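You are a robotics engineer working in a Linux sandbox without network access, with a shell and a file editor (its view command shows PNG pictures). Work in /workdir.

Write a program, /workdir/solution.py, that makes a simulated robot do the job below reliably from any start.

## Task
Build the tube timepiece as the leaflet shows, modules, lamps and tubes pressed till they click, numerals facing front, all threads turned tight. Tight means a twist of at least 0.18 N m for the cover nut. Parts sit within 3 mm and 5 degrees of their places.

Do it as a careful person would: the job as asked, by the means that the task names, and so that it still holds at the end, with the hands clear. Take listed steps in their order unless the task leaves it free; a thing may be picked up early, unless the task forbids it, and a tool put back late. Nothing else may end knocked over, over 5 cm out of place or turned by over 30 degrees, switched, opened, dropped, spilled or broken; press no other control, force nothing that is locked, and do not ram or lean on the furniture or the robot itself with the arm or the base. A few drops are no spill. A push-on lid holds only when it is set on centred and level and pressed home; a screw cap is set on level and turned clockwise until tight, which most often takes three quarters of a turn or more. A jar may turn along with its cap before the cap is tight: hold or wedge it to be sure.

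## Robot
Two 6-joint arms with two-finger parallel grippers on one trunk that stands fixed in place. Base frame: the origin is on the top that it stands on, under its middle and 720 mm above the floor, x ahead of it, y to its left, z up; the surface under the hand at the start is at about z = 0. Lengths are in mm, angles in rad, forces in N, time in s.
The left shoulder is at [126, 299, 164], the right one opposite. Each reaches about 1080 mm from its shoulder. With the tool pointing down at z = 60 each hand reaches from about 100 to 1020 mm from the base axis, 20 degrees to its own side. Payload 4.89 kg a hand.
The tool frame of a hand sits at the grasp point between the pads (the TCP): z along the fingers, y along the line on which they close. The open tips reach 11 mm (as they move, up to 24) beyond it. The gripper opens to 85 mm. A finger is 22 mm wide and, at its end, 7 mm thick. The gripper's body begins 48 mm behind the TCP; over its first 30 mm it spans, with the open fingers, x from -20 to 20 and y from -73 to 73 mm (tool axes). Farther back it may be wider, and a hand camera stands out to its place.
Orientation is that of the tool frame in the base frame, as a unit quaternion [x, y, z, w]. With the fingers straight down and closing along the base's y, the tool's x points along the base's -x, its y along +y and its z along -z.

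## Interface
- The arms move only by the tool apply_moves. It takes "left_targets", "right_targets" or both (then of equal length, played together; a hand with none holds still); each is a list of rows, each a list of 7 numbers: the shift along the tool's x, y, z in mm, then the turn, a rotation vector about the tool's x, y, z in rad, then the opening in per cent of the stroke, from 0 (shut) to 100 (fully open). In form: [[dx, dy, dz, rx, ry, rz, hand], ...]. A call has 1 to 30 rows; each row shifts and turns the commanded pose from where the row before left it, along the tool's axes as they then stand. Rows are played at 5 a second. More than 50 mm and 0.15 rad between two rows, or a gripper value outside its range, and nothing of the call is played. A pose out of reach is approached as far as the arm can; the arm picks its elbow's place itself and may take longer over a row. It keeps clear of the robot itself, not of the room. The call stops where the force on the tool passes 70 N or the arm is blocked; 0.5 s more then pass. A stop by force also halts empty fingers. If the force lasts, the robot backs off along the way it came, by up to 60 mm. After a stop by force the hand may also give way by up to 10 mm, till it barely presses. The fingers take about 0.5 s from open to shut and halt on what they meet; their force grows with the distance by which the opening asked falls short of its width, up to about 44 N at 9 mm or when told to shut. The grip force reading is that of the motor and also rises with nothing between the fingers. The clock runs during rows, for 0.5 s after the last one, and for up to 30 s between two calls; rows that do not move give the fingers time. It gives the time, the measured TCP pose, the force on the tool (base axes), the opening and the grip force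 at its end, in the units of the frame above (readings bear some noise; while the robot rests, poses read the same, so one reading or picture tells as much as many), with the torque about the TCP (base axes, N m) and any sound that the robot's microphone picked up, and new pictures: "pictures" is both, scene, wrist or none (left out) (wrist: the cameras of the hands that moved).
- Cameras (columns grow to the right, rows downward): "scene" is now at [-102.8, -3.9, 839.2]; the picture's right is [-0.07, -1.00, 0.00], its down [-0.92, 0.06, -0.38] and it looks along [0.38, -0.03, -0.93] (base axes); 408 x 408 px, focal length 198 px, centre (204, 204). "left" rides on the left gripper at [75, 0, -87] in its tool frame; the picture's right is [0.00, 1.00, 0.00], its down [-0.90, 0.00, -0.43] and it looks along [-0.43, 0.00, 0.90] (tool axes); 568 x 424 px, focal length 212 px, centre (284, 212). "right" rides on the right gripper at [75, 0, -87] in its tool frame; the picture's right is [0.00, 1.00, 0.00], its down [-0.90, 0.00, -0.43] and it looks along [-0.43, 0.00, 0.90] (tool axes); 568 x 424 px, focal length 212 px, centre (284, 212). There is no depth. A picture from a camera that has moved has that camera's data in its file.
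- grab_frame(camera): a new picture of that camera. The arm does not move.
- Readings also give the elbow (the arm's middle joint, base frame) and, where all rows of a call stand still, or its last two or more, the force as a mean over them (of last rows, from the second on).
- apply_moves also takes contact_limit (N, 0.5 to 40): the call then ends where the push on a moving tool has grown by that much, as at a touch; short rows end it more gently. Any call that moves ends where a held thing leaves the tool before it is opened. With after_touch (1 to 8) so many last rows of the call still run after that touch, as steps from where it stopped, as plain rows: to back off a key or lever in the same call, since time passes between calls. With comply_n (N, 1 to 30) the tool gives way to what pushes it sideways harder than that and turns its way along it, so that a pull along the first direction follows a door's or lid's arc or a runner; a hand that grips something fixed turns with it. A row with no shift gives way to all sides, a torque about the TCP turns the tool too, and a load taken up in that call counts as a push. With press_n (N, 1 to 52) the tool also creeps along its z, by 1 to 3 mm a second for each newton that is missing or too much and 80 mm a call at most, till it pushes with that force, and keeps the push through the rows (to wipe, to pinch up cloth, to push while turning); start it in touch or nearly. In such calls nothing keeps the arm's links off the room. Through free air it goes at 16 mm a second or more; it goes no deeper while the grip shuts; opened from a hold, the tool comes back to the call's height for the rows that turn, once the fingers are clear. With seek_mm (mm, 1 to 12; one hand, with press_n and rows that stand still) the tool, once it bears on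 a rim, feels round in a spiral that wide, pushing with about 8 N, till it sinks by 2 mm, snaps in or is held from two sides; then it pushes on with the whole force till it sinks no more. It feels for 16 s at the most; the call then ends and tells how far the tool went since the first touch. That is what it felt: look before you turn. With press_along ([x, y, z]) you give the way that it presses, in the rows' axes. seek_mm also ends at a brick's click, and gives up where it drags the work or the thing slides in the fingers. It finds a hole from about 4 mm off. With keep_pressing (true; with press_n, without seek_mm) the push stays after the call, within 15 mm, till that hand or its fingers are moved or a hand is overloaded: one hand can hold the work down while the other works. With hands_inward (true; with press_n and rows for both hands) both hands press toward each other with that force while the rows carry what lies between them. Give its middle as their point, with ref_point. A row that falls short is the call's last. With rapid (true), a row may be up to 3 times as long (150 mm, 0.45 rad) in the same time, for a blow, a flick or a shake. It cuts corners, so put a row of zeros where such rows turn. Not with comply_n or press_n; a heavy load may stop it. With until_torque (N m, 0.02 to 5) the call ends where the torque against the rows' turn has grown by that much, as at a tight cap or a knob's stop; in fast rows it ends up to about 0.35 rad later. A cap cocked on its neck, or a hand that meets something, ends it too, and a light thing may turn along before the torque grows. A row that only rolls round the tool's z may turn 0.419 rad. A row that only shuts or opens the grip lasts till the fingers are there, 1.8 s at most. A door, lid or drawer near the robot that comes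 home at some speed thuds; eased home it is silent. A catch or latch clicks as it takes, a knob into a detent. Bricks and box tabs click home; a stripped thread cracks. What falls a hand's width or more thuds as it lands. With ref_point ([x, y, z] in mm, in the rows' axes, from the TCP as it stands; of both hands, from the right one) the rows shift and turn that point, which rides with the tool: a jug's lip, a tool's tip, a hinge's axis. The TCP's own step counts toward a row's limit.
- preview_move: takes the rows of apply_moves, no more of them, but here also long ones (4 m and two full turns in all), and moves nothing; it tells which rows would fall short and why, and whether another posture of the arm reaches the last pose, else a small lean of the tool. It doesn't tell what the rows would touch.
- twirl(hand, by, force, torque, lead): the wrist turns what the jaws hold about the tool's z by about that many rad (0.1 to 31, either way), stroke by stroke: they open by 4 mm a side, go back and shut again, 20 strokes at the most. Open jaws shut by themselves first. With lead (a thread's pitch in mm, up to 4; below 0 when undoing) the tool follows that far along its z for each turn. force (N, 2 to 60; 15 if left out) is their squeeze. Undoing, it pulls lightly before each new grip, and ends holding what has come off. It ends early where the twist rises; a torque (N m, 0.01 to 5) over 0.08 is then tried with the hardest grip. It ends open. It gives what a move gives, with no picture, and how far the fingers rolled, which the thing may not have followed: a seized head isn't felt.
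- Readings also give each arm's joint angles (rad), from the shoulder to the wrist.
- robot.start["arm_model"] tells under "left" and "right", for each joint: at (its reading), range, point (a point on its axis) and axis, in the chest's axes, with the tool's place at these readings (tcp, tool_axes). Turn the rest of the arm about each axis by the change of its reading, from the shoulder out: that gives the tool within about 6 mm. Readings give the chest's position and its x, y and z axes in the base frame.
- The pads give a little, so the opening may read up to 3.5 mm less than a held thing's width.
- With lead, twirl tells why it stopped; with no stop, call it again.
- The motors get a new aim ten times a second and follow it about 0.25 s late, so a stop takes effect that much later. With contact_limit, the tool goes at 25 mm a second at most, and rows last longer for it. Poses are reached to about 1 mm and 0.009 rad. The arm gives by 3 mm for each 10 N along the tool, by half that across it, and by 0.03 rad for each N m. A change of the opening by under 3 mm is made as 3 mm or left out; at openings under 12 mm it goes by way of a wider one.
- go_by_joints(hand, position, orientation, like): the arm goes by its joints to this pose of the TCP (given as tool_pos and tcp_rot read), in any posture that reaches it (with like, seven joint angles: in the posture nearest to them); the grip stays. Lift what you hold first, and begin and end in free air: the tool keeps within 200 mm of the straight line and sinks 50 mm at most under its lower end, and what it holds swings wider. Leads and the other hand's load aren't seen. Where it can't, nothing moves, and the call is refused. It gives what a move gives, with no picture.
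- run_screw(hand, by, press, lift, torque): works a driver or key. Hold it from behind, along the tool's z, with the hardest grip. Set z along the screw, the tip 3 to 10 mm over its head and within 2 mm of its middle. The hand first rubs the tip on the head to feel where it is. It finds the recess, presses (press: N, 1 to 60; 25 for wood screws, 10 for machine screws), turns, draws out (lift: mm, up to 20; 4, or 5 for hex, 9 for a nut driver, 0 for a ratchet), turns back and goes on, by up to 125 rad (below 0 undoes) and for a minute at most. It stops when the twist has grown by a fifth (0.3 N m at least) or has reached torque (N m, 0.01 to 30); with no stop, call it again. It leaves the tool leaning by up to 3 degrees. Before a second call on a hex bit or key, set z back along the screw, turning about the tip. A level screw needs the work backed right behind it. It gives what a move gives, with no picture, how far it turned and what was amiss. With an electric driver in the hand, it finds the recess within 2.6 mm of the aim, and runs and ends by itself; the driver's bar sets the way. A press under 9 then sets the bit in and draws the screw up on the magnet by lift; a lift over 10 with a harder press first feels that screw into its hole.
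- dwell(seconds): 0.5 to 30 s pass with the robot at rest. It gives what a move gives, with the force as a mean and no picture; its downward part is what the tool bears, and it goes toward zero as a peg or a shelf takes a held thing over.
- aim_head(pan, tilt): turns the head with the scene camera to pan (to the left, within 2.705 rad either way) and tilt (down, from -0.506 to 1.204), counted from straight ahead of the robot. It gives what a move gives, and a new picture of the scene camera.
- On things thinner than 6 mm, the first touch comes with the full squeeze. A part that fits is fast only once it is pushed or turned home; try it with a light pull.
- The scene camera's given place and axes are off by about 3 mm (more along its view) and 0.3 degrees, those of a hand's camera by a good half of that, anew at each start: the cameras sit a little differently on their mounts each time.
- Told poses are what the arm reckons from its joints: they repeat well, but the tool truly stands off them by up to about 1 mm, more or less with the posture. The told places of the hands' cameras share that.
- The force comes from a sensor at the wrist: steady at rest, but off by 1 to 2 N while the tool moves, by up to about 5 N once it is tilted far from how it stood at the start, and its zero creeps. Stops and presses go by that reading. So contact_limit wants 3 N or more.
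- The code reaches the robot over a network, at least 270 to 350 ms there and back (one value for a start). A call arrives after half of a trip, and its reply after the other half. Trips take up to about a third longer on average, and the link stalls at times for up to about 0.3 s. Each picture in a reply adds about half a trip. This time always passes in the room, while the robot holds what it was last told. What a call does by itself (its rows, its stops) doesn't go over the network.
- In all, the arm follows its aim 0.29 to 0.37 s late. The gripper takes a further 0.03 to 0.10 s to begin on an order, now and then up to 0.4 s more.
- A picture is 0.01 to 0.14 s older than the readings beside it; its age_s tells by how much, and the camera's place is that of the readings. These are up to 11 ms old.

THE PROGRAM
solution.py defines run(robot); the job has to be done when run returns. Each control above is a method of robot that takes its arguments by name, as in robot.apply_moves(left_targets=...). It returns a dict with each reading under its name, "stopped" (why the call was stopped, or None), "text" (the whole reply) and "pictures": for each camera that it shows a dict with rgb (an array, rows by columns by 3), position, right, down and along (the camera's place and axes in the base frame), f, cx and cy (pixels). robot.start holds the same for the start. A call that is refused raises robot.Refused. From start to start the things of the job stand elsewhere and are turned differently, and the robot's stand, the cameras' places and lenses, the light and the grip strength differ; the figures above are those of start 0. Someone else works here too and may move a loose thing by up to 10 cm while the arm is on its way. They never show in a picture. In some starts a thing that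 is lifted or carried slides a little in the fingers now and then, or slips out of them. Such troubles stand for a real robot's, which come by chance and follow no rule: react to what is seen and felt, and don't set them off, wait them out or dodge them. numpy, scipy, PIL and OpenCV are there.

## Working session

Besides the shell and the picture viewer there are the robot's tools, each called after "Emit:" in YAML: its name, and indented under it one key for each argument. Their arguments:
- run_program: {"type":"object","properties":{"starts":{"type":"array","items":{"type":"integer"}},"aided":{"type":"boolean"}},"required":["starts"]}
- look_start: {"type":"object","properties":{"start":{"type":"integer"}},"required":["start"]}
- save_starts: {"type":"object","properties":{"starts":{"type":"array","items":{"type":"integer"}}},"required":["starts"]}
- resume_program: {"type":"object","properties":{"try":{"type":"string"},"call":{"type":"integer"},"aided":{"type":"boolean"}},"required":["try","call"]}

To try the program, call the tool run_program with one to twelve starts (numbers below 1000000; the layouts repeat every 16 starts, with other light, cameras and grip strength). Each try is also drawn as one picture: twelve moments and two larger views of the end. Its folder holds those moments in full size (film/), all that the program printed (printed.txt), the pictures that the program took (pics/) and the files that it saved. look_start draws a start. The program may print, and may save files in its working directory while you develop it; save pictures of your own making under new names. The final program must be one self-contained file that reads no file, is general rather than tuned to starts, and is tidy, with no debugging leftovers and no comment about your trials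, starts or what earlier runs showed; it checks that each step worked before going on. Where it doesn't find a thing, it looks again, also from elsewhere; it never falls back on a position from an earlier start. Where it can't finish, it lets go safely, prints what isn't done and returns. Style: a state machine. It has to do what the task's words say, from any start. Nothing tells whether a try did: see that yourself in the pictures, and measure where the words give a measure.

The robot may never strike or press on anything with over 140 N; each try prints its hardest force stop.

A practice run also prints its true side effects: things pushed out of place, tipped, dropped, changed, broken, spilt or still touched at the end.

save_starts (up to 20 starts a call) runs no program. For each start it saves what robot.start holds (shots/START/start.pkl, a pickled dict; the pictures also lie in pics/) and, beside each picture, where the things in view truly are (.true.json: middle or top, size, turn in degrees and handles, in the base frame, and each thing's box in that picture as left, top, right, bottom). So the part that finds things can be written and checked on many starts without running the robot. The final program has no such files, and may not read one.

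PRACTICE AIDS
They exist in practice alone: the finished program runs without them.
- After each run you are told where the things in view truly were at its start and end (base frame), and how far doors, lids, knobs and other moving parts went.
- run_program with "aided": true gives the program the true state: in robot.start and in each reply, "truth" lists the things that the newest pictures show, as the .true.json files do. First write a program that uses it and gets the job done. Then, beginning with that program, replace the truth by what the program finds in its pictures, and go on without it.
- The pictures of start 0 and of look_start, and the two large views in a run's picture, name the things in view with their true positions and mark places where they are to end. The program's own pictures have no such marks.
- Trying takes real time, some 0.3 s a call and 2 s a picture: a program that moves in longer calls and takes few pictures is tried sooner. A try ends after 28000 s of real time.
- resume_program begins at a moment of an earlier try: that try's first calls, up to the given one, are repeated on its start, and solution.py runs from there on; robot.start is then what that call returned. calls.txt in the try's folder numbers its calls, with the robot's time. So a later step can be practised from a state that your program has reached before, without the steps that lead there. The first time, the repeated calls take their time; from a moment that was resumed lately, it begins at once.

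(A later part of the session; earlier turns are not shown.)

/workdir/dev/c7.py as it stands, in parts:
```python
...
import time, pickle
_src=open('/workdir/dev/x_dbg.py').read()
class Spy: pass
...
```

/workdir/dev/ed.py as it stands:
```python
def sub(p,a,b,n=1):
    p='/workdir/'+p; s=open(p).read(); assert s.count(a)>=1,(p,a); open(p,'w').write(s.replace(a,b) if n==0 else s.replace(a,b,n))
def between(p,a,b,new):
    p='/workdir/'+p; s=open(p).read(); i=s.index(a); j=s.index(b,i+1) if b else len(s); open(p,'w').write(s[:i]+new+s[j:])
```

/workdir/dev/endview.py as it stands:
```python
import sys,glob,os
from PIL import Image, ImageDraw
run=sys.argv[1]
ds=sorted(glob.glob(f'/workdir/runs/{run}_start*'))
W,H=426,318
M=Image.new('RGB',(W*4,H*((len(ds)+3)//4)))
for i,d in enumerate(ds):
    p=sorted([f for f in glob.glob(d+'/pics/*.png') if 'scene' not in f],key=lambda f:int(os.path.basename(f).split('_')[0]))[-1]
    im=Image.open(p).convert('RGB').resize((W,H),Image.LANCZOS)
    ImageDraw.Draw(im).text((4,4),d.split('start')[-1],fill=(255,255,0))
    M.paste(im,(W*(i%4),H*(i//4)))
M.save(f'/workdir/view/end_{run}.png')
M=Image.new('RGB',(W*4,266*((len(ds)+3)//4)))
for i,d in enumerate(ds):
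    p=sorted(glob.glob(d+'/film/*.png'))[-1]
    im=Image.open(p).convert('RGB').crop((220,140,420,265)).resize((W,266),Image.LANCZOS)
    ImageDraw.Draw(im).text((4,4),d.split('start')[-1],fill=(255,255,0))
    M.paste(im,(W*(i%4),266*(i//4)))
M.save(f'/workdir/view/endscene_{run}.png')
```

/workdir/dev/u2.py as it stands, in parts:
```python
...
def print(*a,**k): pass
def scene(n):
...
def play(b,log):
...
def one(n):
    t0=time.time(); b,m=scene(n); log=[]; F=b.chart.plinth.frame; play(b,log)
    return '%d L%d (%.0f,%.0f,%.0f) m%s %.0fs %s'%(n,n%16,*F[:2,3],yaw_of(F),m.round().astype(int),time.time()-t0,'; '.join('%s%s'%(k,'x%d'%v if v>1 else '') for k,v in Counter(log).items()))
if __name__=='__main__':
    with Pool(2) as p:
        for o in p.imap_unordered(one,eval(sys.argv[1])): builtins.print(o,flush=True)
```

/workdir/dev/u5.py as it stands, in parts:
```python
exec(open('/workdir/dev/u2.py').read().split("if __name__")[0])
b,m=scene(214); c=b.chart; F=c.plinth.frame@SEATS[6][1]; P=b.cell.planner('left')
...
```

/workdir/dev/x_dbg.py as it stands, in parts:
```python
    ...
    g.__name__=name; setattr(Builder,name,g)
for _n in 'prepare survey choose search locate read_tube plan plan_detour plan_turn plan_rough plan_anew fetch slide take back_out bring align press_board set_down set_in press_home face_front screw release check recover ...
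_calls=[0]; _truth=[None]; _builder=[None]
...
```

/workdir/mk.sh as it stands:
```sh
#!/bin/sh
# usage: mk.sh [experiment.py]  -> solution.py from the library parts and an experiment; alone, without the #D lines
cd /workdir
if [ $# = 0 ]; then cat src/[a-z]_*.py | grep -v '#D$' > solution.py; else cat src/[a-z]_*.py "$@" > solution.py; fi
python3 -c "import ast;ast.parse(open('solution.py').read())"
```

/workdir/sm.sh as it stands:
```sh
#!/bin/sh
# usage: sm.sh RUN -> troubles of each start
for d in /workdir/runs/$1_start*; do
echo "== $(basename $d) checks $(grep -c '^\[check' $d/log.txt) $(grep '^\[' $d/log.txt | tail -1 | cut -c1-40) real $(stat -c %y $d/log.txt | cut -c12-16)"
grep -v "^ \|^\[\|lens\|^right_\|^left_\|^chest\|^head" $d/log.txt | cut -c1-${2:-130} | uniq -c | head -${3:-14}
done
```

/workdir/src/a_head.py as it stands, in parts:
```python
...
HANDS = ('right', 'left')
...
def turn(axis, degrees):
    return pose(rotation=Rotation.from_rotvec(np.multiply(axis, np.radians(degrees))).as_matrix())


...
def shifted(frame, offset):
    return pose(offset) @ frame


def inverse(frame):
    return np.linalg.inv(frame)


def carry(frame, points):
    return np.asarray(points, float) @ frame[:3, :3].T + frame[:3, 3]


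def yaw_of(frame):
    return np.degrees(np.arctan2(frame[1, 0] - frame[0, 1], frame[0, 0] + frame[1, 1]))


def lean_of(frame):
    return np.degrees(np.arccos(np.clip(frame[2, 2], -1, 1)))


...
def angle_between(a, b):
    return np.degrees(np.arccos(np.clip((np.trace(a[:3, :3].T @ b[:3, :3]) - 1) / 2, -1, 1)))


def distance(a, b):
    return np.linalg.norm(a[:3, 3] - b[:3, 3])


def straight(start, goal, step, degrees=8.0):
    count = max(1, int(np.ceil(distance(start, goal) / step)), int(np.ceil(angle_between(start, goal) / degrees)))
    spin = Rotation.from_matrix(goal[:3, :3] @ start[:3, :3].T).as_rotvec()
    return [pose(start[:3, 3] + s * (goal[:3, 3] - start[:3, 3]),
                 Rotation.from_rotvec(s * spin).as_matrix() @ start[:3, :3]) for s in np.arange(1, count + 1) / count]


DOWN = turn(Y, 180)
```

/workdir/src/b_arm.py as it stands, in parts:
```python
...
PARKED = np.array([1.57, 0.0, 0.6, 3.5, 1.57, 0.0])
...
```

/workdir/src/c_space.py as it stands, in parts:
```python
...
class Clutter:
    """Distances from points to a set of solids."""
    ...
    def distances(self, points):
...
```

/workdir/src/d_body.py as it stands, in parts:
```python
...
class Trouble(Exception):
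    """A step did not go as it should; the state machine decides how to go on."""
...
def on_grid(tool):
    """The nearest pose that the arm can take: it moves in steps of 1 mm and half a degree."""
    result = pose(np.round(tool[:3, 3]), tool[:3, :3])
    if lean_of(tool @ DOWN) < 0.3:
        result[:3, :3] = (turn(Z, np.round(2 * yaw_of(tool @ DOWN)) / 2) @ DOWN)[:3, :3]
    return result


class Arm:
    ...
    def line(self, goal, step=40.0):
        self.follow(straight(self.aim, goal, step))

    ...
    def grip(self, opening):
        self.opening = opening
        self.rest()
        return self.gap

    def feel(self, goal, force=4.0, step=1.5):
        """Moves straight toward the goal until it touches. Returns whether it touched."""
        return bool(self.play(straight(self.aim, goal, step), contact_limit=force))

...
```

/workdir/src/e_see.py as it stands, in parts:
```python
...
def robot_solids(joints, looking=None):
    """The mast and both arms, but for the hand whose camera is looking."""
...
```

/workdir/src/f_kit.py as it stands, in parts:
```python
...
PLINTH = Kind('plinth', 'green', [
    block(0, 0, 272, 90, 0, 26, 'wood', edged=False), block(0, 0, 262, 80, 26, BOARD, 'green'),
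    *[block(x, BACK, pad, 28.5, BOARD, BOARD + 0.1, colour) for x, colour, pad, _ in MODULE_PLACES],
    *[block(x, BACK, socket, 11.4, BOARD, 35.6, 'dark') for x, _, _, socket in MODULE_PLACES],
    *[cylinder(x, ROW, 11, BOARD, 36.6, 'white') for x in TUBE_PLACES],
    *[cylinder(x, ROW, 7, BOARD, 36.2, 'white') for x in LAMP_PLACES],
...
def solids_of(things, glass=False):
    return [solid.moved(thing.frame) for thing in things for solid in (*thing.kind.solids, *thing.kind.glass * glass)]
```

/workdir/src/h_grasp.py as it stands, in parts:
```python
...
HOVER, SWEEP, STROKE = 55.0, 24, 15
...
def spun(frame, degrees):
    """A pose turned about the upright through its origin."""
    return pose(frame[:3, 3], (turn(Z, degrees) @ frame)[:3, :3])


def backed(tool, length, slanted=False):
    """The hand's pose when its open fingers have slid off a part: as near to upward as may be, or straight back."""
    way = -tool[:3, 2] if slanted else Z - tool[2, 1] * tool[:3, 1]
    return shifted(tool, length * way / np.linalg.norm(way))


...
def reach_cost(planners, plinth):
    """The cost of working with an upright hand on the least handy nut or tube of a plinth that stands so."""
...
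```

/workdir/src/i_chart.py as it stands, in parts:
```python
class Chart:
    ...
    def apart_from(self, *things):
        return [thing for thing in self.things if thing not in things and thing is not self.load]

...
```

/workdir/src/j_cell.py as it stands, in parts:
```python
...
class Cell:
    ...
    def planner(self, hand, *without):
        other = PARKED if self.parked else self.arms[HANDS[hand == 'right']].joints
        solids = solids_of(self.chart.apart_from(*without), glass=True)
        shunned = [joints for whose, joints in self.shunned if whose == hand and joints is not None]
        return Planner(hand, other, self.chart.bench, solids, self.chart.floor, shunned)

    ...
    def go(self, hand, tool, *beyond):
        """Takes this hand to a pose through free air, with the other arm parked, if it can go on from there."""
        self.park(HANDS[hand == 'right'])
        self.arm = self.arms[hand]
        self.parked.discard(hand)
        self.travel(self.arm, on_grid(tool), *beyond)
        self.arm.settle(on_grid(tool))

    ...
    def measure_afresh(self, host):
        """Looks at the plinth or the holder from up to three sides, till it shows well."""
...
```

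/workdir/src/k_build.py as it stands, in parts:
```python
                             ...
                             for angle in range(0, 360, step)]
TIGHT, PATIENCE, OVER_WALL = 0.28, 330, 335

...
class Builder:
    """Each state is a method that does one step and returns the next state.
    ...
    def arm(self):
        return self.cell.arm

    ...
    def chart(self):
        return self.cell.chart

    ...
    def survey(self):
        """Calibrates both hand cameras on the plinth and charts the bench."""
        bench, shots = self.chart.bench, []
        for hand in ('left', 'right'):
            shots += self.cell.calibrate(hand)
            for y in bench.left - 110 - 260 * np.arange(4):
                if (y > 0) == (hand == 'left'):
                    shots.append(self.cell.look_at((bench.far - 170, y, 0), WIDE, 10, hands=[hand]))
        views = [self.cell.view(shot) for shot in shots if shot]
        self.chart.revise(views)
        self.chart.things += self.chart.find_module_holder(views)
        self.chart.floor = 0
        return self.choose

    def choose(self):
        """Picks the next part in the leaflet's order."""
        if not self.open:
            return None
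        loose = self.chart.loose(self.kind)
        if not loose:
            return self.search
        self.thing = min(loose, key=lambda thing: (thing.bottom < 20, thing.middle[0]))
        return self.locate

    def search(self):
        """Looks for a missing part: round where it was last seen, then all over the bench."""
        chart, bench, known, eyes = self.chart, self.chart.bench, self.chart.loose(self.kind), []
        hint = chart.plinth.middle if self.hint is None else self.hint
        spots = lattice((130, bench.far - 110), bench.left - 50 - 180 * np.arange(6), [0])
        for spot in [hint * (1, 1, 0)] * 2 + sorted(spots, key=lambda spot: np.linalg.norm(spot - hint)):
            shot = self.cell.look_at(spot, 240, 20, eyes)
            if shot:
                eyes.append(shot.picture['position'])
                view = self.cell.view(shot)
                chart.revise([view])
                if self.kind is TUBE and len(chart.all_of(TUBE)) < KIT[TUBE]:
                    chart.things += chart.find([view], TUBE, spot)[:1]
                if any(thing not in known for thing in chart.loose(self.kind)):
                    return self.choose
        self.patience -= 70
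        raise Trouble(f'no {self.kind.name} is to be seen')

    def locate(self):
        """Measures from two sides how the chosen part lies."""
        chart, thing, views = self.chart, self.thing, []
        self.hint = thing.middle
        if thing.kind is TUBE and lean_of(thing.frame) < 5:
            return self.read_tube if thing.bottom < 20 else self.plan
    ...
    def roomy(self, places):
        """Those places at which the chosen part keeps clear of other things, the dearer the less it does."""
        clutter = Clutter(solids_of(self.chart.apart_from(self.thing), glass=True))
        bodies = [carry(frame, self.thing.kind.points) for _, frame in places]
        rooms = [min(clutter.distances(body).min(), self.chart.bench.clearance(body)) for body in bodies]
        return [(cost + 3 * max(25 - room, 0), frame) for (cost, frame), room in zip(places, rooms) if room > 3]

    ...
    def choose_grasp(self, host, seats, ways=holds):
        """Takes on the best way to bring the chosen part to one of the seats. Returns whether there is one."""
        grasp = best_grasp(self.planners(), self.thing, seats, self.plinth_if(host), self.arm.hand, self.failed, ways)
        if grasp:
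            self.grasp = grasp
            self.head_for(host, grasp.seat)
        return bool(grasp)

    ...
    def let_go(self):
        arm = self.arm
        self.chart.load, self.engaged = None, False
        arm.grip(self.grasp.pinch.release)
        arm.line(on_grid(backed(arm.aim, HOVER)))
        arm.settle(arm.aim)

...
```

```bash
cd /workdir && python3 - <<'E'
exec(open('/workdir/dev/ed.py').read())
sub('src/k_build.py','''        self.chart.floor = 0
        return self.choose
''','''        self.chart.floor = 0
        return self.plan_drag

    def plan_drag(self):
        """Chooses a better place close by, if the plinth stands too near to the robot for the hands to work on it."""
        plinth = self.thing = self.chart.plinth
        planners, robot = self.planners(), Clutter(robot_solids(dict.fromkeys(HANDS, PARKED)))
        present = reach_cost(planners, plinth.frame)
        print('      reach %.0f'%present)  #D
        if present < CRAMPED:
            return self.choose
        frames = [shifted(frame, carry(turn(Z, way), DRAG * X))
                  for frame in (spun(plinth.frame, angle) for angle in (0, 12, -12)) for way in range(0, 360, 30)]
        places = [(reach_cost(planners, frame) + angle_between(frame, plinth.frame) / 3, frame)
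                  for frame in frames if robot.distances(carry(frame, PLINTH.points)).min() > 15]
        places = self.roomy([(cost, frame) for cost, frame in places if cost < present])
        return self.drag if self.choose_grasp(None, places) else self.choose

    def drag(self):
        """Takes the plinth by its middle socket and draws it over the bench."""
        cell, plinth, grasp = self.cell, self.thing, self.grasp
        arm, (tool, final) = cell.arms[grasp.hand], (frame @ inverse(grasp.held) for frame in (plinth.frame, self.place))
        arm.opening = grasp.opening
        cell.go(arm.hand, backed(tool, HOVER), tool, final)
        arm.line(on_grid(backed(tool, 24)))
        if arm.feel(on_grid(tool), 6, 4) or abs(arm.grip(0) - grasp.pinch.width) > 2.5:
            raise Trouble('the fingers did not close on the plinth')
        arm.feel(on_grid(final), 15)
        print('      dragged',arm.force,(arm.measured-final)[:3,3],arm.gap)  #D
        plinth.frame = arm.measured @ grasp.held
        self.let_go()
        cell.measure_afresh(plinth)
        if distance(plinth.frame, self.place) > DRAG / 2:
            raise Trouble('the plinth did not come along')
        return self.choose
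''')
sub('src/k_build.py',"TIGHT, PATIENCE, OVER_WALL = 0.28, 330, 335","TIGHT, PATIENCE, OVER_WALL, CRAMPED, DRAG = 0.28, 330, 335, 65, 36")
sub('dev/x_dbg.py',"for _n in 'prepare survey ","for _n in 'prepare survey plan_drag drag ")
sub('dev/u2.py',"t0=time.time(); b,m=scene(n); log=[]; F=b.chart.plinth.frame; play(b,log)","""t0=time.time(); b,m=scene(n); log=[]; F=b.chart.plinth.frame
    c0=reach_cost({h:b.cell.planner(h,b.chart.plinth) for h in HANDS},F)
    if c0<CRAMPED and 'only' in sys.argv: return None
    if b.plan_drag().__name__=='drag':
        b.chart.plinth.frame=b.place; log.append('DRAG %.0f->%.0f %s turn %.0f lean %.0f cpu %.0f'%(c0,reach_cost(b.planners(),b.place),b.grasp.hand[0],angle_between(F,b.place),lean_of(F@inverse(b.grasp.held)@DOWN),time.time()-t0))
    elif c0>CRAMPED: log.append('NODRAG %.0f'%c0)
    play(b,log)""")
sub('dev/u2.py',"builtins.print(o,flush=True)","o and builtins.print(o,flush=True)")
E
cp dev/u2.out dev/u2_old.out; export OMP_NUM_THREADS=1; nohup python3 dev/u2.py "range(0,332)" only > dev/u2b.out 2>&1 &
sleep 560; cut -c1-170 /workdir/dev/u2b.out | sed 's/m\[[^]]*\]//'
```

```text
1 L1 (206,173,-71)  27s DRAG 70->27 r turn 0 lean 0 cpu 16
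15 L15 (87,169,124)  21s DRAG inf->31 r turn 0 lean 0 cpu 10
18 L2 (142,219,161)  24s DRAG inf->29 r turn 0 lean 0 cpu 11
24 L8 (100,138,-32)  31s DRAG inf->29 r turn 0 lean 0 cpu 15
26 L10 (187,175,-69)  35s DRAG 79->27 r turn 12 lean 0 cpu 16; lean36 spacer
25 L9 (220,-190,-102)  65s DRAG 69->30 r turn 0 lean 0 cpu 16; detour1 supply module
30 L14 (177,170,132)  23s DRAG 82->30 r turn 0 lean 0 cpu 15
31 L15 (95,-159,62)  28s DRAG inf->34 r turn 0 lean 0 cpu 13
95 L15 (113,115,-37)  29s DRAG inf->29 r turn 0 lean 0 cpu 16
106 L10 (143,254,-130)  49s DRAG inf->30 r turn 12 lean 0 cpu 10; lean36 spacer; own-1 cover 5; lean42 cover; own-8 tube 14; detour0 tubex2
119 L7 (137,147,115)  28s DRAG 76->28 r turn 0 lean 0 cpu 15
128 L0 (193,210,-55)  16s DRAG inf->29 r turn 12 lean 0 cpu 10
129 L1 (144,167,105)  26s DRAG 92->29 r turn 12 lean 0 cpu 14
147 L3 (133,170,48)  21s DRAG 76->27 r turn 0 lean 0 cpu 12
139 L11 (149,187,-102)  44s DRAG 105->29 r turn 12 lean 0 cpu 10; detour0 lamp
159 L15 (105,75,-50)  24s DRAG inf->27 r turn 0 lean 0 cpu 12
162 L2 (157,159,-85)  25s DRAG 84->31 r turn 0 lean 0 cpu 15
174 L14 (141,193,152)  19s DRAG inf->29 r turn 0 lean 0 cpu 12
178 L2 (154,151,-135)  23s DRAG 73->30 r turn 0 lean 0 cpu 13
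186 L10 (157,175,138)  36s DRAG 96->30 r turn 0 lean 0 cpu 14; lean36 spacer
187 L11 (139,212,-117)  47s DRAG 132->30 r turn 12 lean 0 cpu 11; detour0 lamp
198 L6 (131,171,144)  23s DRAG 68->29 r turn 0 lean 0 cpu 15
208 L0 (157,173,-104)  20s DRAG 73->29 r turn 0 lean 0 cpu 14
203 L11 (161,200,-106)  47s DRAG inf->29 r turn 12 lean 0 cpu 12; detour0 lamp
209 L1 (159,137,-140)  21s DRAG 98->33 r turn 12 lean 0 cpu 12
214 L6 (102,164,-9)  27s DRAG inf->29 r turn 0 lean 0 cpu 18
223 L15 (99,123,-2)  27s DRAG 71->39 r turn 12 lean 0 cpu 12
257 L1 (133,105,165)  22s DRAG inf->28 r turn 0 lean 0 cpu 15
251 L11 (181,218,-101)  48s DRAG inf->37 r turn 0 lean 0 cpu 12; detour0 lamp
263 L7 (170,182,129)  27s DRAG inf->30 r turn 12 lean 0 cpu 13
270 L14 (160,191,-72)  19s DRAG inf->42 r turn 12 lean 0 cpu 11
```

```bash
cd /workdir && tail -n +32 dev/u2b.out | cut -c1-150 | sed 's/m\[[^]]*\]//'; cat > dev/x_awk.py <<'E'

# harness: first drags the plinth to where a seat is out of reach
_plan_drag=Builder.plan_drag; _done=[0]
def plan_drag(self):
    if _done[0]: return _plan_drag(self)
    _done[0]=1; plinth=self.thing=self.chart.plinth; F=plinth.frame; rng=np.random.default_rng(int(abs(F[0,3])*100))
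    planners=self.planners(); robot=Clutter(robot_solids(dict.fromkeys(HANDS, PARKED))); cl=Clutter(solids_of(self.chart.apart_from(plinth),glass=True))
    for k in range(4000):
        s=min(1,0.3+k/300); G=shifted(spun(F,rng.uniform(-70,70)*s),(rng.uniform(-110,30)*s,rng.uniform(-150,150)*s,0))
        if robot.distances(carry(G,PLINTH.points)).min()<24 or G[0,3]<85: continue
        if min(min(c.distances(carry(f,PLINTH.points)).min() for c in (robot,cl)) for f in straight(F,G,25,12))<10: continue
        if reach_cost(planners,G)<np.inf or not self.choose_grasp(None,[(0,G)]): continue
        print('HARNESS to',G[:2,3],yaw_of(G),'from',F[:2,3],yaw_of(F)); self.drag(); builtins.print('harness put the plinth at',plinth.frame[:2,3].round(),round(yaw_of(plinth.frame))); break
    else: builtins.print('no awkward place')
    return self.plan_drag
Builder.plan_drag=plan_drag
E
./mk.sh dev/x_dbg.py dev/x_awk.py
```

```text
282 L10 (180,185,99)  35s DRAG 72->29 r turn 0 lean 0 cpu 15; lean36 spacer
```

Emit:
run_program:
  starts: [2,5,8,11,13,15]
  aided: true

```text
start 2: the program ran to its end; ended at 1743 s after 808 calls; force stops 0; side effects: none; picture: runs/066_start2/film.png
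truly, at the start (base frame, mm): clock plinth middle [166.0, 194.0, 26.0], turned -34.0 degrees; cover spacer middle [197.0, -188.0, 6.0], turned -64.0 degrees; cover spacer middle [275.0, 38.0, 6.0], turned 17.0 degrees; clock cover middle [369.0, 299.0, 14.0], turned -98.0 degrees; supply module middle [371.0, -239.0, 10.0], turned -2.0 degrees; controller module middle [385.0, -62.0, 16.0], turned -96.0 degrees; timekeeper module middle [393.0, 16.0, 16.0], turned -96.0 degrees; cover nut middle [265.0, -6.0, 8.0], turned 139.0 degrees; cover nut middle [338.0, 91.0, 8.0], turned 15.0 degrees; digit tube middle [241.0, 574.0, 39.0], turned -90.0 degrees; digit tube middle [293.0, 574.0, 39.0], turned -55.0 degrees; digit tube middle [241.0, 524.0, 39.0], turned -110.0 degrees; digit tube middle [293.0, 524.0, 39.0], turned -80.0 degrees; digit tube middle [241.0, 474.0, 39.0], turned -130.0 degrees; digit tube middle [293.0, 474.0, 39.0], turned -75.0 degrees; dot lamp middle [241.0, 424.0, 29.0], turned -90.0 degrees
truly, at the end (base frame, mm): clock plinth middle [143.0, 155.0, 26.0], turned -49.0 degrees; clock cover middle [128.0, 143.0, 42.0], turned 131.0 degrees; supply module middle [112.0, 228.0, 39.0], turned -49.0 degrees; controller module middle [161.0, 171.0, 38.0], turned -49.0 degrees; cover nut middle [50.0, 234.0, 51.0], turned 126.0 degrees; digit tube middle [169.0, 96.0, 62.0], turned -48.0 degrees; digit tube middle [137.0, 133.0, 62.0], turned -48.0 degrees; digit tube middle [120.0, 153.0, 62.0], turned -48.0 degrees; digit tube middle [71.0, 209.0, 62.0], turned -50.0 degrees; digit tube middle [88.0, 190.0, 62.0], turned -48.0 degrees; dot lamp middle [104.0, 171.0, 52.0], turned -155.0 degrees; dot lamp middle [153.0, 114.0, 52.0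], turned 101.0 degrees
harness put the plinth at [163. 187.] -59

start 5: the program ran to its end; ended at 1801 s after 870 calls; force stops 0; side effects: none; picture: runs/066_start5/film.png
truly, at the start (base frame, mm): clock plinth middle [130.0, -135.0, 26.0], turned 7.0 degrees; cover spacer middle [254.0, -12.0, 6.0], turned 118.0 degrees; clock cover middle [402.0, 20.0, 14.0], turned -90.0 degrees; supply module middle [335.0, -345.0, 17.0], turned -114.0 degrees; controller module middle [364.0, -281.0, 16.0], turned -114.0 degrees; timekeeper module middle [396.0, -210.0, 16.0], turned -114.0 degrees; cover nut middle [267.0, -430.0, 8.0], turned -86.0 degrees; digit tube middle [256.0, 310.0, 39.0], turned -98.0 degrees; digit tube middle [307.0, 302.0, 39.0], turned -63.0 degrees; digit tube middle [249.0, 260.0, 39.0], turned -118.0 degrees; digit tube middle [300.0, 253.0, 39.0], turned -88.0 degrees; digit tube middle [241.0, 211.0, 39.0], turned -138.0 degrees; digit tube middle [293.0, 203.0, 39.0], turned -83.0 degrees; dot lamp middle [286.0, 154.0, 29.0], turned -98.0 degrees; hood nut middle [725.0, 296.0, 125.0], turned 90.0 degrees; inlet hood middle [725.0, 230.0, 127.0], turned 90.0 degrees
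truly, at the end (base frame, mm): clock plinth middle [83.0, -147.0, 26.0], turned 35.0 degrees; clock cover middle [94.0, -163.0, 42.0], turned 35.0 degrees; supply module middle [8.0, -171.0, 39.0], turned 36.0 degrees; controller module middle [70.0, -128.0, 38.0], turned 35.0 degrees; timekeeper module middle [127.0, -87.0, 38.0], turned 36.0 degrees; cover nut middle [192.0, -93.0, 51.0], turned 6.0 degrees; cover nut middle [-3.0, -232.0, 51.0], turned -161.0 degrees; digit tube middle [145.0, -127.0, 62.0], turned 36.0 degrees; digit tube middle [84.0, -170.0, 62.0], turned 36.0 degrees; digit tube middle [105.0, -155.0, 62.0], turned 36.0 degrees; digit tube middle [44.0, -199.0, 62.0], turned 36.0 degrees; digit tube middle [166.0, -112.0, 62.0], turned 35.0 degrees; digit tube middle [23.0, -214.0, 62.0], turned 37.0 degrees; dot lamp middle [125.0, -141.0, 52.0], turned 168.0 degrees; dot lamp middle [64.0, -184.0, 52.0], turned 49.0 degrees
harness put the plinth at [  86. -185.] 35

start 8: the program ran to its end; ended at 1856 s after 881 calls; force stops 0; side effects: none; picture: runs/066_start8/film.png
truly, at the start (base frame, mm): clock plinth middle [142.0, 33.0, 26.0], turned 102.0 degrees; clock cover middle [332.0, 13.0, 14.0], turned -87.0 degrees; supply module middle [355.0, -483.0, 13.0], turned -69.0 degrees; controller module middle [348.0, -360.0, 16.0], turned -86.0 degrees; timekeeper module middle [320.0, -234.0, 8.0], turned -134.0 degrees; cover nut middle [271.0, -322.0, 8.0], turned 87.0 degrees; digit tube middle [279.0, 373.0, 39.0], turned -85.0 degrees; digit tube middle [331.0, 378.0, 39.0], turned -50.0 degrees; digit tube middle [283.0, 323.0, 39.0], turned -105.0 degrees; digit tube middle [335.0, 328.0,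 39.0], turned -75.0 degrees; digit tube middle [288.0, 274.0, 39.0], turned -125.0 degrees; digit tube middle [340.0, 278.0, 39.0], turned -70.0 degrees; dot lamp middle [292.0, 224.0, 29.0], turned -85.0 degrees; dot lamp middle [344.0, 228.0, 29.0], turned -85.0 degrees; leaflet middle [492.0, -540.0, 133.0], turned 90.0 degrees; leaflet middle [491.0, 345.0, 133.0], turned 90.0 degrees
truly, at the end (base frame, mm): clock plinth middle [130.0, 122.0, 26.0], turned 166.0 degrees; clock cover middle [134.0, 141.0, 42.0], turned 166.0 degrees; supply module middle [197.0, 81.0, 39.0], turned 166.0 degrees; controller module middle [124.0, 99.0, 38.0], turned 167.0 degrees; timekeeper module middle [56.0, 116.0, 38.0], turned 167.0 degrees; cover nut middle [18.0, 170.0, 51.0], turned -162.0 degrees; cover nut middle [251.0, 112.0, 51.0], turned -121.0 degrees; digit tube middle [74.0, 156.0, 62.0], turned 166.0 degrees
harness put the plinth at [115.  94.] 165

start 11: the program ran to its end; ended at 1685 s after 861 calls; force stops 0; side effects: none; picture: runs/066_start11/film.png
truly, at the start (base frame, mm): clock plinth middle [191.0, 155.0, 26.0], turned 77.0 degrees; cover spacer middle [339.0, -219.0, 6.0], turned 66.0 degrees; clock cover middle [352.0, -6.0, 14.0], turned -112.0 degrees; supply module middle [407.0, -372.0, 17.0], turned -89.0 degrees; controller module middle [407.0, -302.0, 16.0], turned -89.0 degrees; timekeeper module middle [406.0, -224.0, 16.0], turned -89.0 degrees; cover nut middle [311.0, -327.0, 8.0], turned 86.0 degrees; digit tube middle [310.0, 405.0, 39.0], turned -84.0 degrees; digit tube middle [361.0, 410.0, 39.0], turned -49.0 degrees; digit tube middle [315.0, 355.0, 39.0], turned -104.0 degrees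; digit tube middle [367.0, 361.0, 39.0], turned -74.0 degrees; digit tube middle [321.0, 305.0, 39.0], turned -124.0 degrees; digit tube middle [373.0, 311.0, 39.0], turned -69.0 degrees; dot lamp middle [327.0, 256.0, 29.0], turned -84.0 degrees; dot lamp middle [326.0, 161.0, 6.0], turned -133.0 degrees; leaflet middle [539.0, -50.0, 133.0], turned -90.0 degrees
truly, at the end (base frame, mm): clock plinth middle [208.0, 180.0, 26.0], turned 101.0 degrees; clock cover middle [226.0, 183.0, 42.0], turned 101.0 degrees; supply module middle [199.0, 101.0, 39.0], turned 101.0 degrees; controller module middle [184.0, 175.0, 38.0], turned 102.0 degrees; timekeeper module middle [170.0, 244.0, 38.0], turned 101.0 degrees; cover nut middle [203.0, 301.0, 51.0], turned -159.0 degrees; digit tube middle [209.0, 270.0, 62.0], turned 101.0 degrees; digit tube middle [238.0, 123.0, 62.0], turned 101.0 degrees; digit tube middle [224.0, 196.0, 62.0], turned 101.0 degrees; digit tube middle [229.0, 171.0, 62.0], turned 101.0 degrees; digit tube middle [214.0, 244.0, 62.0], turned 102.0 degrees; dot lamp middle [233.0, 147.0, 52.0], turned 139.0 degrees; dot lamp middle [219.0, 220.0, 52.0], turned -101.0 degrees
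harness put the plinth at [188. 210.] 114

start 13: the program ran to its end; ended at 1763 s after 837 calls; force stops 0; side effects: none; picture: runs/066_start13/film.png
truly, at the start (base frame, mm): clock plinth middle [215.0, 108.0, 26.0], turned 76.0 degrees; clock cover middle [367.0, 43.0, 14.0], turned -87.0 degrees; supply module middle [322.0, -306.0, 17.0], turned -98.0 degrees; controller module middle [332.0, -237.0, 16.0], turned -98.0 degrees; timekeeper module middle [343.0, -160.0, 16.0], turned -98.0 degrees; digit tube middle [334.0, 367.0, 39.0], turned -86.0 degrees; digit tube middle [386.0, 371.0, 39.0], turned -51.0 degrees; digit tube middle [338.0, 317.0, 39.0], turned -106.0 degrees; digit tube middle [389.0, 321.0, 39.0], turned -76.0 degrees; digit tube middle [341.0, 267.0, 39.0], turned -126.0 degrees; digit tube middle [393.0, 271.0, 39.0], turned -71.0 degrees; dot lamp middle [344.0, 218.0, 29.0], turned -86.0 degrees; dot lamp middle [396.0, 221.0, 29.0], turned -86.0 degrees; leaflet middle [550.0, -50.0, 133.0], turned -87.0 degrees; cover rest middle [367.0, 43.0, 6.0], turned -87.0 degrees; leaflet middle [541.0, 395.0, 133.0], turned 90.0 degrees
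truly, at the end (base frame, mm): clock plinth middle [228.0, 215.0, 26.0], turned 95.0 degrees; clock cover middle [247.0, 218.0, 42.0], turned 94.0 degrees; supply module middle [210.0, 139.0, 39.0], turned 94.0 degrees; controller module middle [204.0, 214.0, 38.0], turned 95.0 degrees; timekeeper module middle [198.0, 284.0, 38.0], turned 95.0 degrees; cover nut middle [237.0, 336.0, 51.0], turned 173.0 degrees; digit tube middle [240.0, 305.0, 62.0], turned 95.0 degrees; digit tube middle [252.0, 155.0, 62.0], turned 95.0 degrees; digit tube middle [246.0, 230.0, 62.0], turned 94.0 degrees; digit tube middle [248.0, 204.0, 62.0], turned 96.0 degrees; digit tube middle [242.0, 279.0, 62.0], turned 95.0 degrees; dot lamp middle [250.0, 179.0, 52.0], turned 129.0 degrees; dot lamp middle [244.0, 254.0, 52.0], turned -110.0 degrees
harness put the plinth at [193. 214.] 106

start 15: the program ran to its end; ended at 1843 s after 876 calls; force stops 0; side effects: none; picture: runs/066_start15/film.png
truly, at the start (base frame, mm): clock plinth middle [186.0, -70.0, 26.0], turned -74.0 degrees; clock cover middle [336.0, 17.0, 14.0], turned -80.0 degrees; supply module middle [350.0, -469.0, 10.0], turned -90.0 degrees; controller module middle [331.0, -317.0, 16.0], turned -98.0 degrees; timekeeper module middle [341.0, -240.0, 16.0], turned -98.0 degrees; leaflet middle [508.0, -99.0, 133.0], turned -91.0 degrees; leaflet middle [491.0, 345.0, 133.0], turned 90.0 degrees; hood nut middle [675.0, 246.0, 125.0], turned 90.0 degrees; hood nut middle [675.0, 114.0, 125.0], turned 90.0 degrees; cover rest middle [336.0, 17.0, 6.0], turned -80.0 degrees; yellow scrap tray middle [675.0, 420.0, 13.0], turned 90.0 degrees; clogged cassette middle [675.0, -45.0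, 10.0], turned 90.0 degrees; inlet hood middle [675.0, 180.0, 127.0], turned 90.0 degrees; fleece cassette middle [675.0, 180.0, 100.0], turned 90.0 degrees; new cassette middle [675.0, 180.0, 80.0], turned 90.0 degrees; carbon cassette middle [675.0, 180.0, 60.0], turned 90.0 degrees
truly, at the end (base frame, mm): clock plinth middle [120.0, 102.0, 26.0], turned -49.0 degrees; clock cover middle [107.0, 89.0, 42.0], turned -49.0 degrees; supply module middle [89.0, 174.0, 39.0], turned -49.0 degrees; controller module middle [138.0, 117.0, 38.0], turned -48.0 degrees; timekeeper module middle [184.0, 65.0, 38.0], turned -48.0 degrees; cover nut middle [27.0, 179.0, 51.0], turned 23.0 degrees
harness put the plinth at [119.  66.] -48
```

```bash
cd /workdir && ./sm.sh 066 150 8; grep -h "reach \|dragged\|\[drag\|\[plan_drag" runs/066_start{2,5,13}/log.txt | cut -c1-120; python3 dev/endview.py 066; tail -n +33 dev/u2b.out | cut -c1-150 | sed 's/m\[[^]]*\]//'
```

```text
== 066_start11 checks 16 [stand_up] t 1684.5 call 861 cpu 0.1  real 13:34
      1 HARNESS to [187.4  212.42] 114.60029253476687 from [191.43 154.83] 77.41626137808217
== 066_start13 checks 16 [stand_up] t 1762.3 call 837 cpu 0.1  real 13:36
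      1 HARNESS to [193.46 215.1 ] 106.65321462366838 from [214.94 107.63] 75.70510172129721
== 066_start15 checks 16 [stand_up] t 1842.5 call 876 cpu 1.5  real 13:37
      1 HARNESS to [119.04  64.58] -48.08062664788816 from [185.25 -70.35] -74.22746796250361
      1 take: the fingers did not close on the spacer
== 066_start2 checks 16 [stand_up] t 1742.5 call 808 cpu 0.2  real 13:34
      1 HARNESS to [162.96 187.52] -58.270633758279054 from [166.05 193.82] -34.33970559115767
== 066_start5 checks 16 [stand_up] t 1801.1 call 870 cpu 1.4  real 13:35
      1 HARNESS to [  85.47 -185.53] 36.10755597739815 from [ 129.95 -134.74] 6.644354624821571
      1 take: the left arm stopped short: stopped in row 2 (left hand): the held thing left the tool; the commanded pose is now the measured one
== 066_start8 checks 16 [stand_up] t 1856.0 call 881 cpu 0.7  real 13:36
      1 HARNESS to [113.01  94.83] 165.5142010569603 from [142.75  33.48] 101.70382919781675
      dragged [ 0.3 -0.4 -0.9] [-0.08 -0.05 -0.7 ] 11.5
[drag] t 199.6 call 77 cpu 1.2 
      reach inf
[plan_drag] t 199.6 call 77 cpu 11.8 right seat None cost 33 lean 0/0 open 24
      dragged [ 0.9  2.3 -0.4] [-0.27  0.76  0.15] 11.5
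[drag] t 234.8 call 91 cpu 1.2 
      dragged [0.1 2.1 0.6] [-0.32  0.34  0.  ] 11.5
[drag] t 220.2 call 81 cpu 2.7 
      reach inf
[plan_drag] t 220.2 call 81 cpu 12.6 left seat None cost 33 lean 0/0 open 24
      dragged [-0.4 -3.2  0.5] [ 0.59 -0.17 -0.12] 11.5
[drag] t 255.4 call 95 cpu 1.0 
      dragged [ 0.1 -1.3 -0.3] [-0.97  0.28 -0.5 ] 11.5
[drag] t 206.9 call 79 cpu 1.3 
      reach inf
[plan_drag] t 206.9 call 79 cpu 9.7 right seat None cost 33 lean 0/0 open 24
      dragged [-2.7 -0.6  0.4] [ 0.67  0.1  -0.18] 11.5
[drag] t 240.4 call 93 cpu 1.2 
281 L9 (144,-165,-115)  67s DRAG 85->33 r turn 0 lean 0 cpu 16; detour1 supply module; detour2 supply module
287 L15 (103,139,172)  27s DRAG inf->29 r turn 12 lean 0 cpu 14
290 L2 (172,219,169)  27s DRAG 70->29 r turn 0 lean 0 cpu 14
306 L2 (136,205,158)  28s DRAG 86->29 r turn 0 lean 0 cpu 14; own-3 tube 15
307 L3 (177,194,-91)  25s DRAG 129->29 r turn 12 lean 0 cpu 14
314 L10 (109,172,124)  56s DRAG inf->35 r turn 12 lean 0 cpu 16; lean36 spacer
328 L8 (116,185,52)  56s DRAG 71->35 r turn 0 lean 0 cpu 20
330 L10 (164,203,-106)  55s DRAG inf->29 r turn 12 lean 0 cpu 18; lean36 spacer
```

View /workdir/view/endscene_066.png

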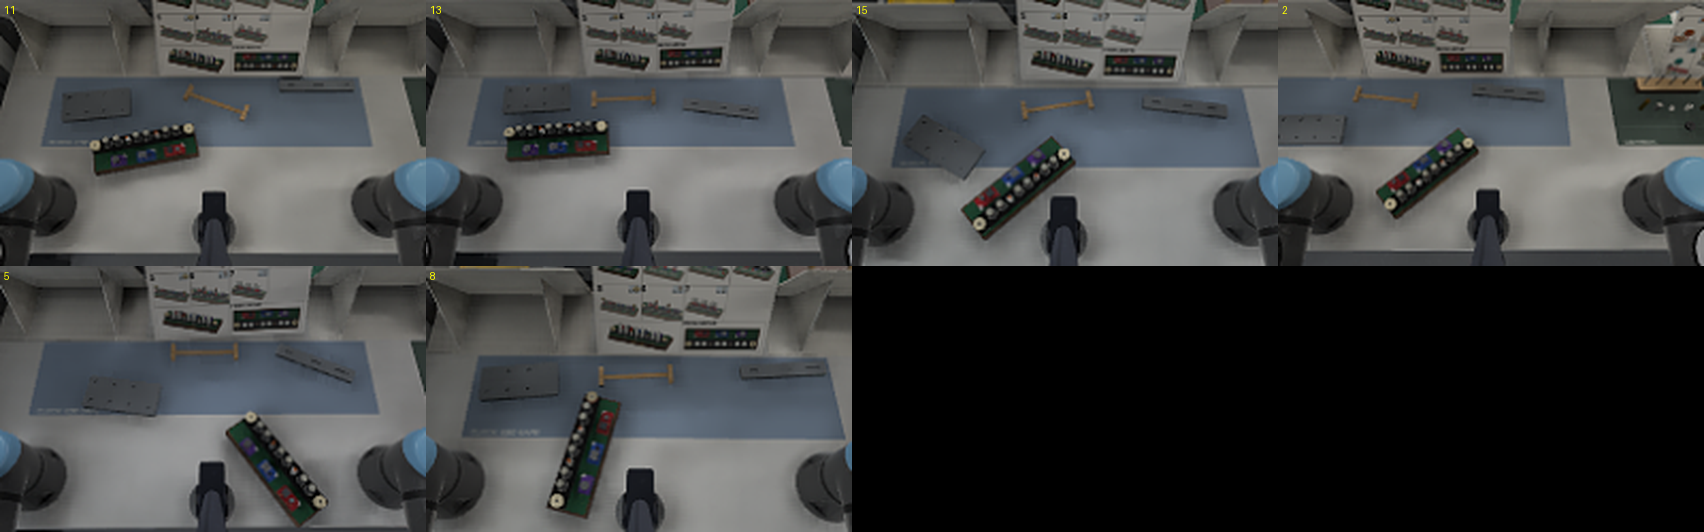

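```bash
cd /workdir && python3 - <<'E'
exec(open('/workdir/dev/ed.py').read())
sub('src/k_build.py','''        cell, plinth, grasp = self.cell, self.thing, self.grasp
        arm, (tool, final) = cell.arms[grasp.hand], (frame @ inverse(grasp.held) for frame in (plinth.frame, self.place))
''','''        cell, plinth, grasp, arm = self.cell, self.thing, self.grasp, self.cell.arms[self.grasp.hand]
        tool, final = plinth.frame @ inverse(grasp.held), self.place @ inverse(grasp.held)
''')
sub('src/k_build.py','''        frames = [shifted(frame, carry(turn(Z, way), DRAG * X))
                  for frame in (spun(plinth.frame, angle) for angle in (0, 12, -12)) for way in range(0, 360, 30)]
''','''        frames = [shifted(spun(plinth.frame, angle), carry(turn(Z, way), DRAG * X))
                  for angle in (0, 12, -12) for way in range(0, 360, 30)]
''')
E
./mk.sh && awk 'length>120' solution.py | wc -l && grep -c "#D" solution.py; wc -l solution.py; mkdir -p bak/c18 && cp src/* bak/c18/ && OMP_NUM_THREADS=1 python3 dev/u2.py "[24,263]" only | cut -c1-120; python3 - <<'E'
import ast,re,collections
s=open('/workdir/solution.py').read(); t=ast.parse(s)
words=collections.Counter(re.findall(r'\w+',s))
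names=[n.name for n in ast.walk(t) if isinstance(n,(ast.FunctionDef,ast.ClassDef))]+[x.id for n in t.body if isinstance(n,ast.Assign) for x in ast.walk(n.targets[0]) if isinstance(x,ast.Name)]
print('unused',[n for n in names if words[n]<2 and not n.startswith('__')])
print('dups',[n for n,c in collections.Counter(n.name for n in t.body if isinstance(n,(ast.FunctionDef,ast.ClassDef))).items() if c>1],[n for n,c in collections.Counter(x.id for n in t.body if isinstance(n,ast.Assign) for x in ast.walk(n.targets[0]) if isinstance(x,ast.Name)).items() if c>1])
E
grep -n -i "start [0-9]\|trial\|earlier run\|layout\|debug" solution.py
```

```text
0
0
2484 solution.py
263 L7 (170,182,129) m[202 120 495] 28s DRAG inf->30 r turn 12 lean 0 cpu 13
24 L8 (100,138,-32) m[125 179 465] 34s DRAG inf->29 r turn 0 lean 0 cpu 16
unused []
dups [] []
804:        def misses(trial):
805:            return np.concatenate([((view.pixels(carry(relative(trial), edges[:, :3])) - found) * normals).sum(1)
```

```bash
cd /workdir && grep -n "trial" src/*.py | cut -c1-60; sed -n '795,812p' solution.py | grep -c guess; sed -i 's/\btrial\b/guess/g' src/e_see.py && ./mk.sh && sed -n '799,812p' solution.py && cp src/* bak/c18/ && md5sum solution.py
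```

```text
src/e_see.py:264:        def misses(trial):
src/e_see.py:265:            return np.concatenate([((view.p
0
    prior = np.diag(spreads[free] ** -2.0)
    for reach in reaches:
        matches = [view.match(edges, relative(params), reach) for view, edges, relative in sights]
        strengths = np.concatenate([strength for _, _, strength in matches])

        def misses(guess):
            return np.concatenate([((view.pixels(carry(relative(guess), edges[:, :3])) - found) * normals).sum(1)
                                   for (view, edges, relative), (found, normals, _) in zip(sights, matches)])

        for tolerance in (reach / 2, reach / 3, reach / 4):
            miss = misses(params)
            slopes = np.column_stack([(misses(params + 0.01 * np.eye(len(params))[i]) - miss) / 0.01 for i in free])
            weights = strengths / (1 + (miss / tolerance) ** 2) / 0.6 ** 2
            normal = slopes.T @ (slopes * weights[:, None]) + prior
ac66bc0f20f737537774c451550f9536  solution.py
```

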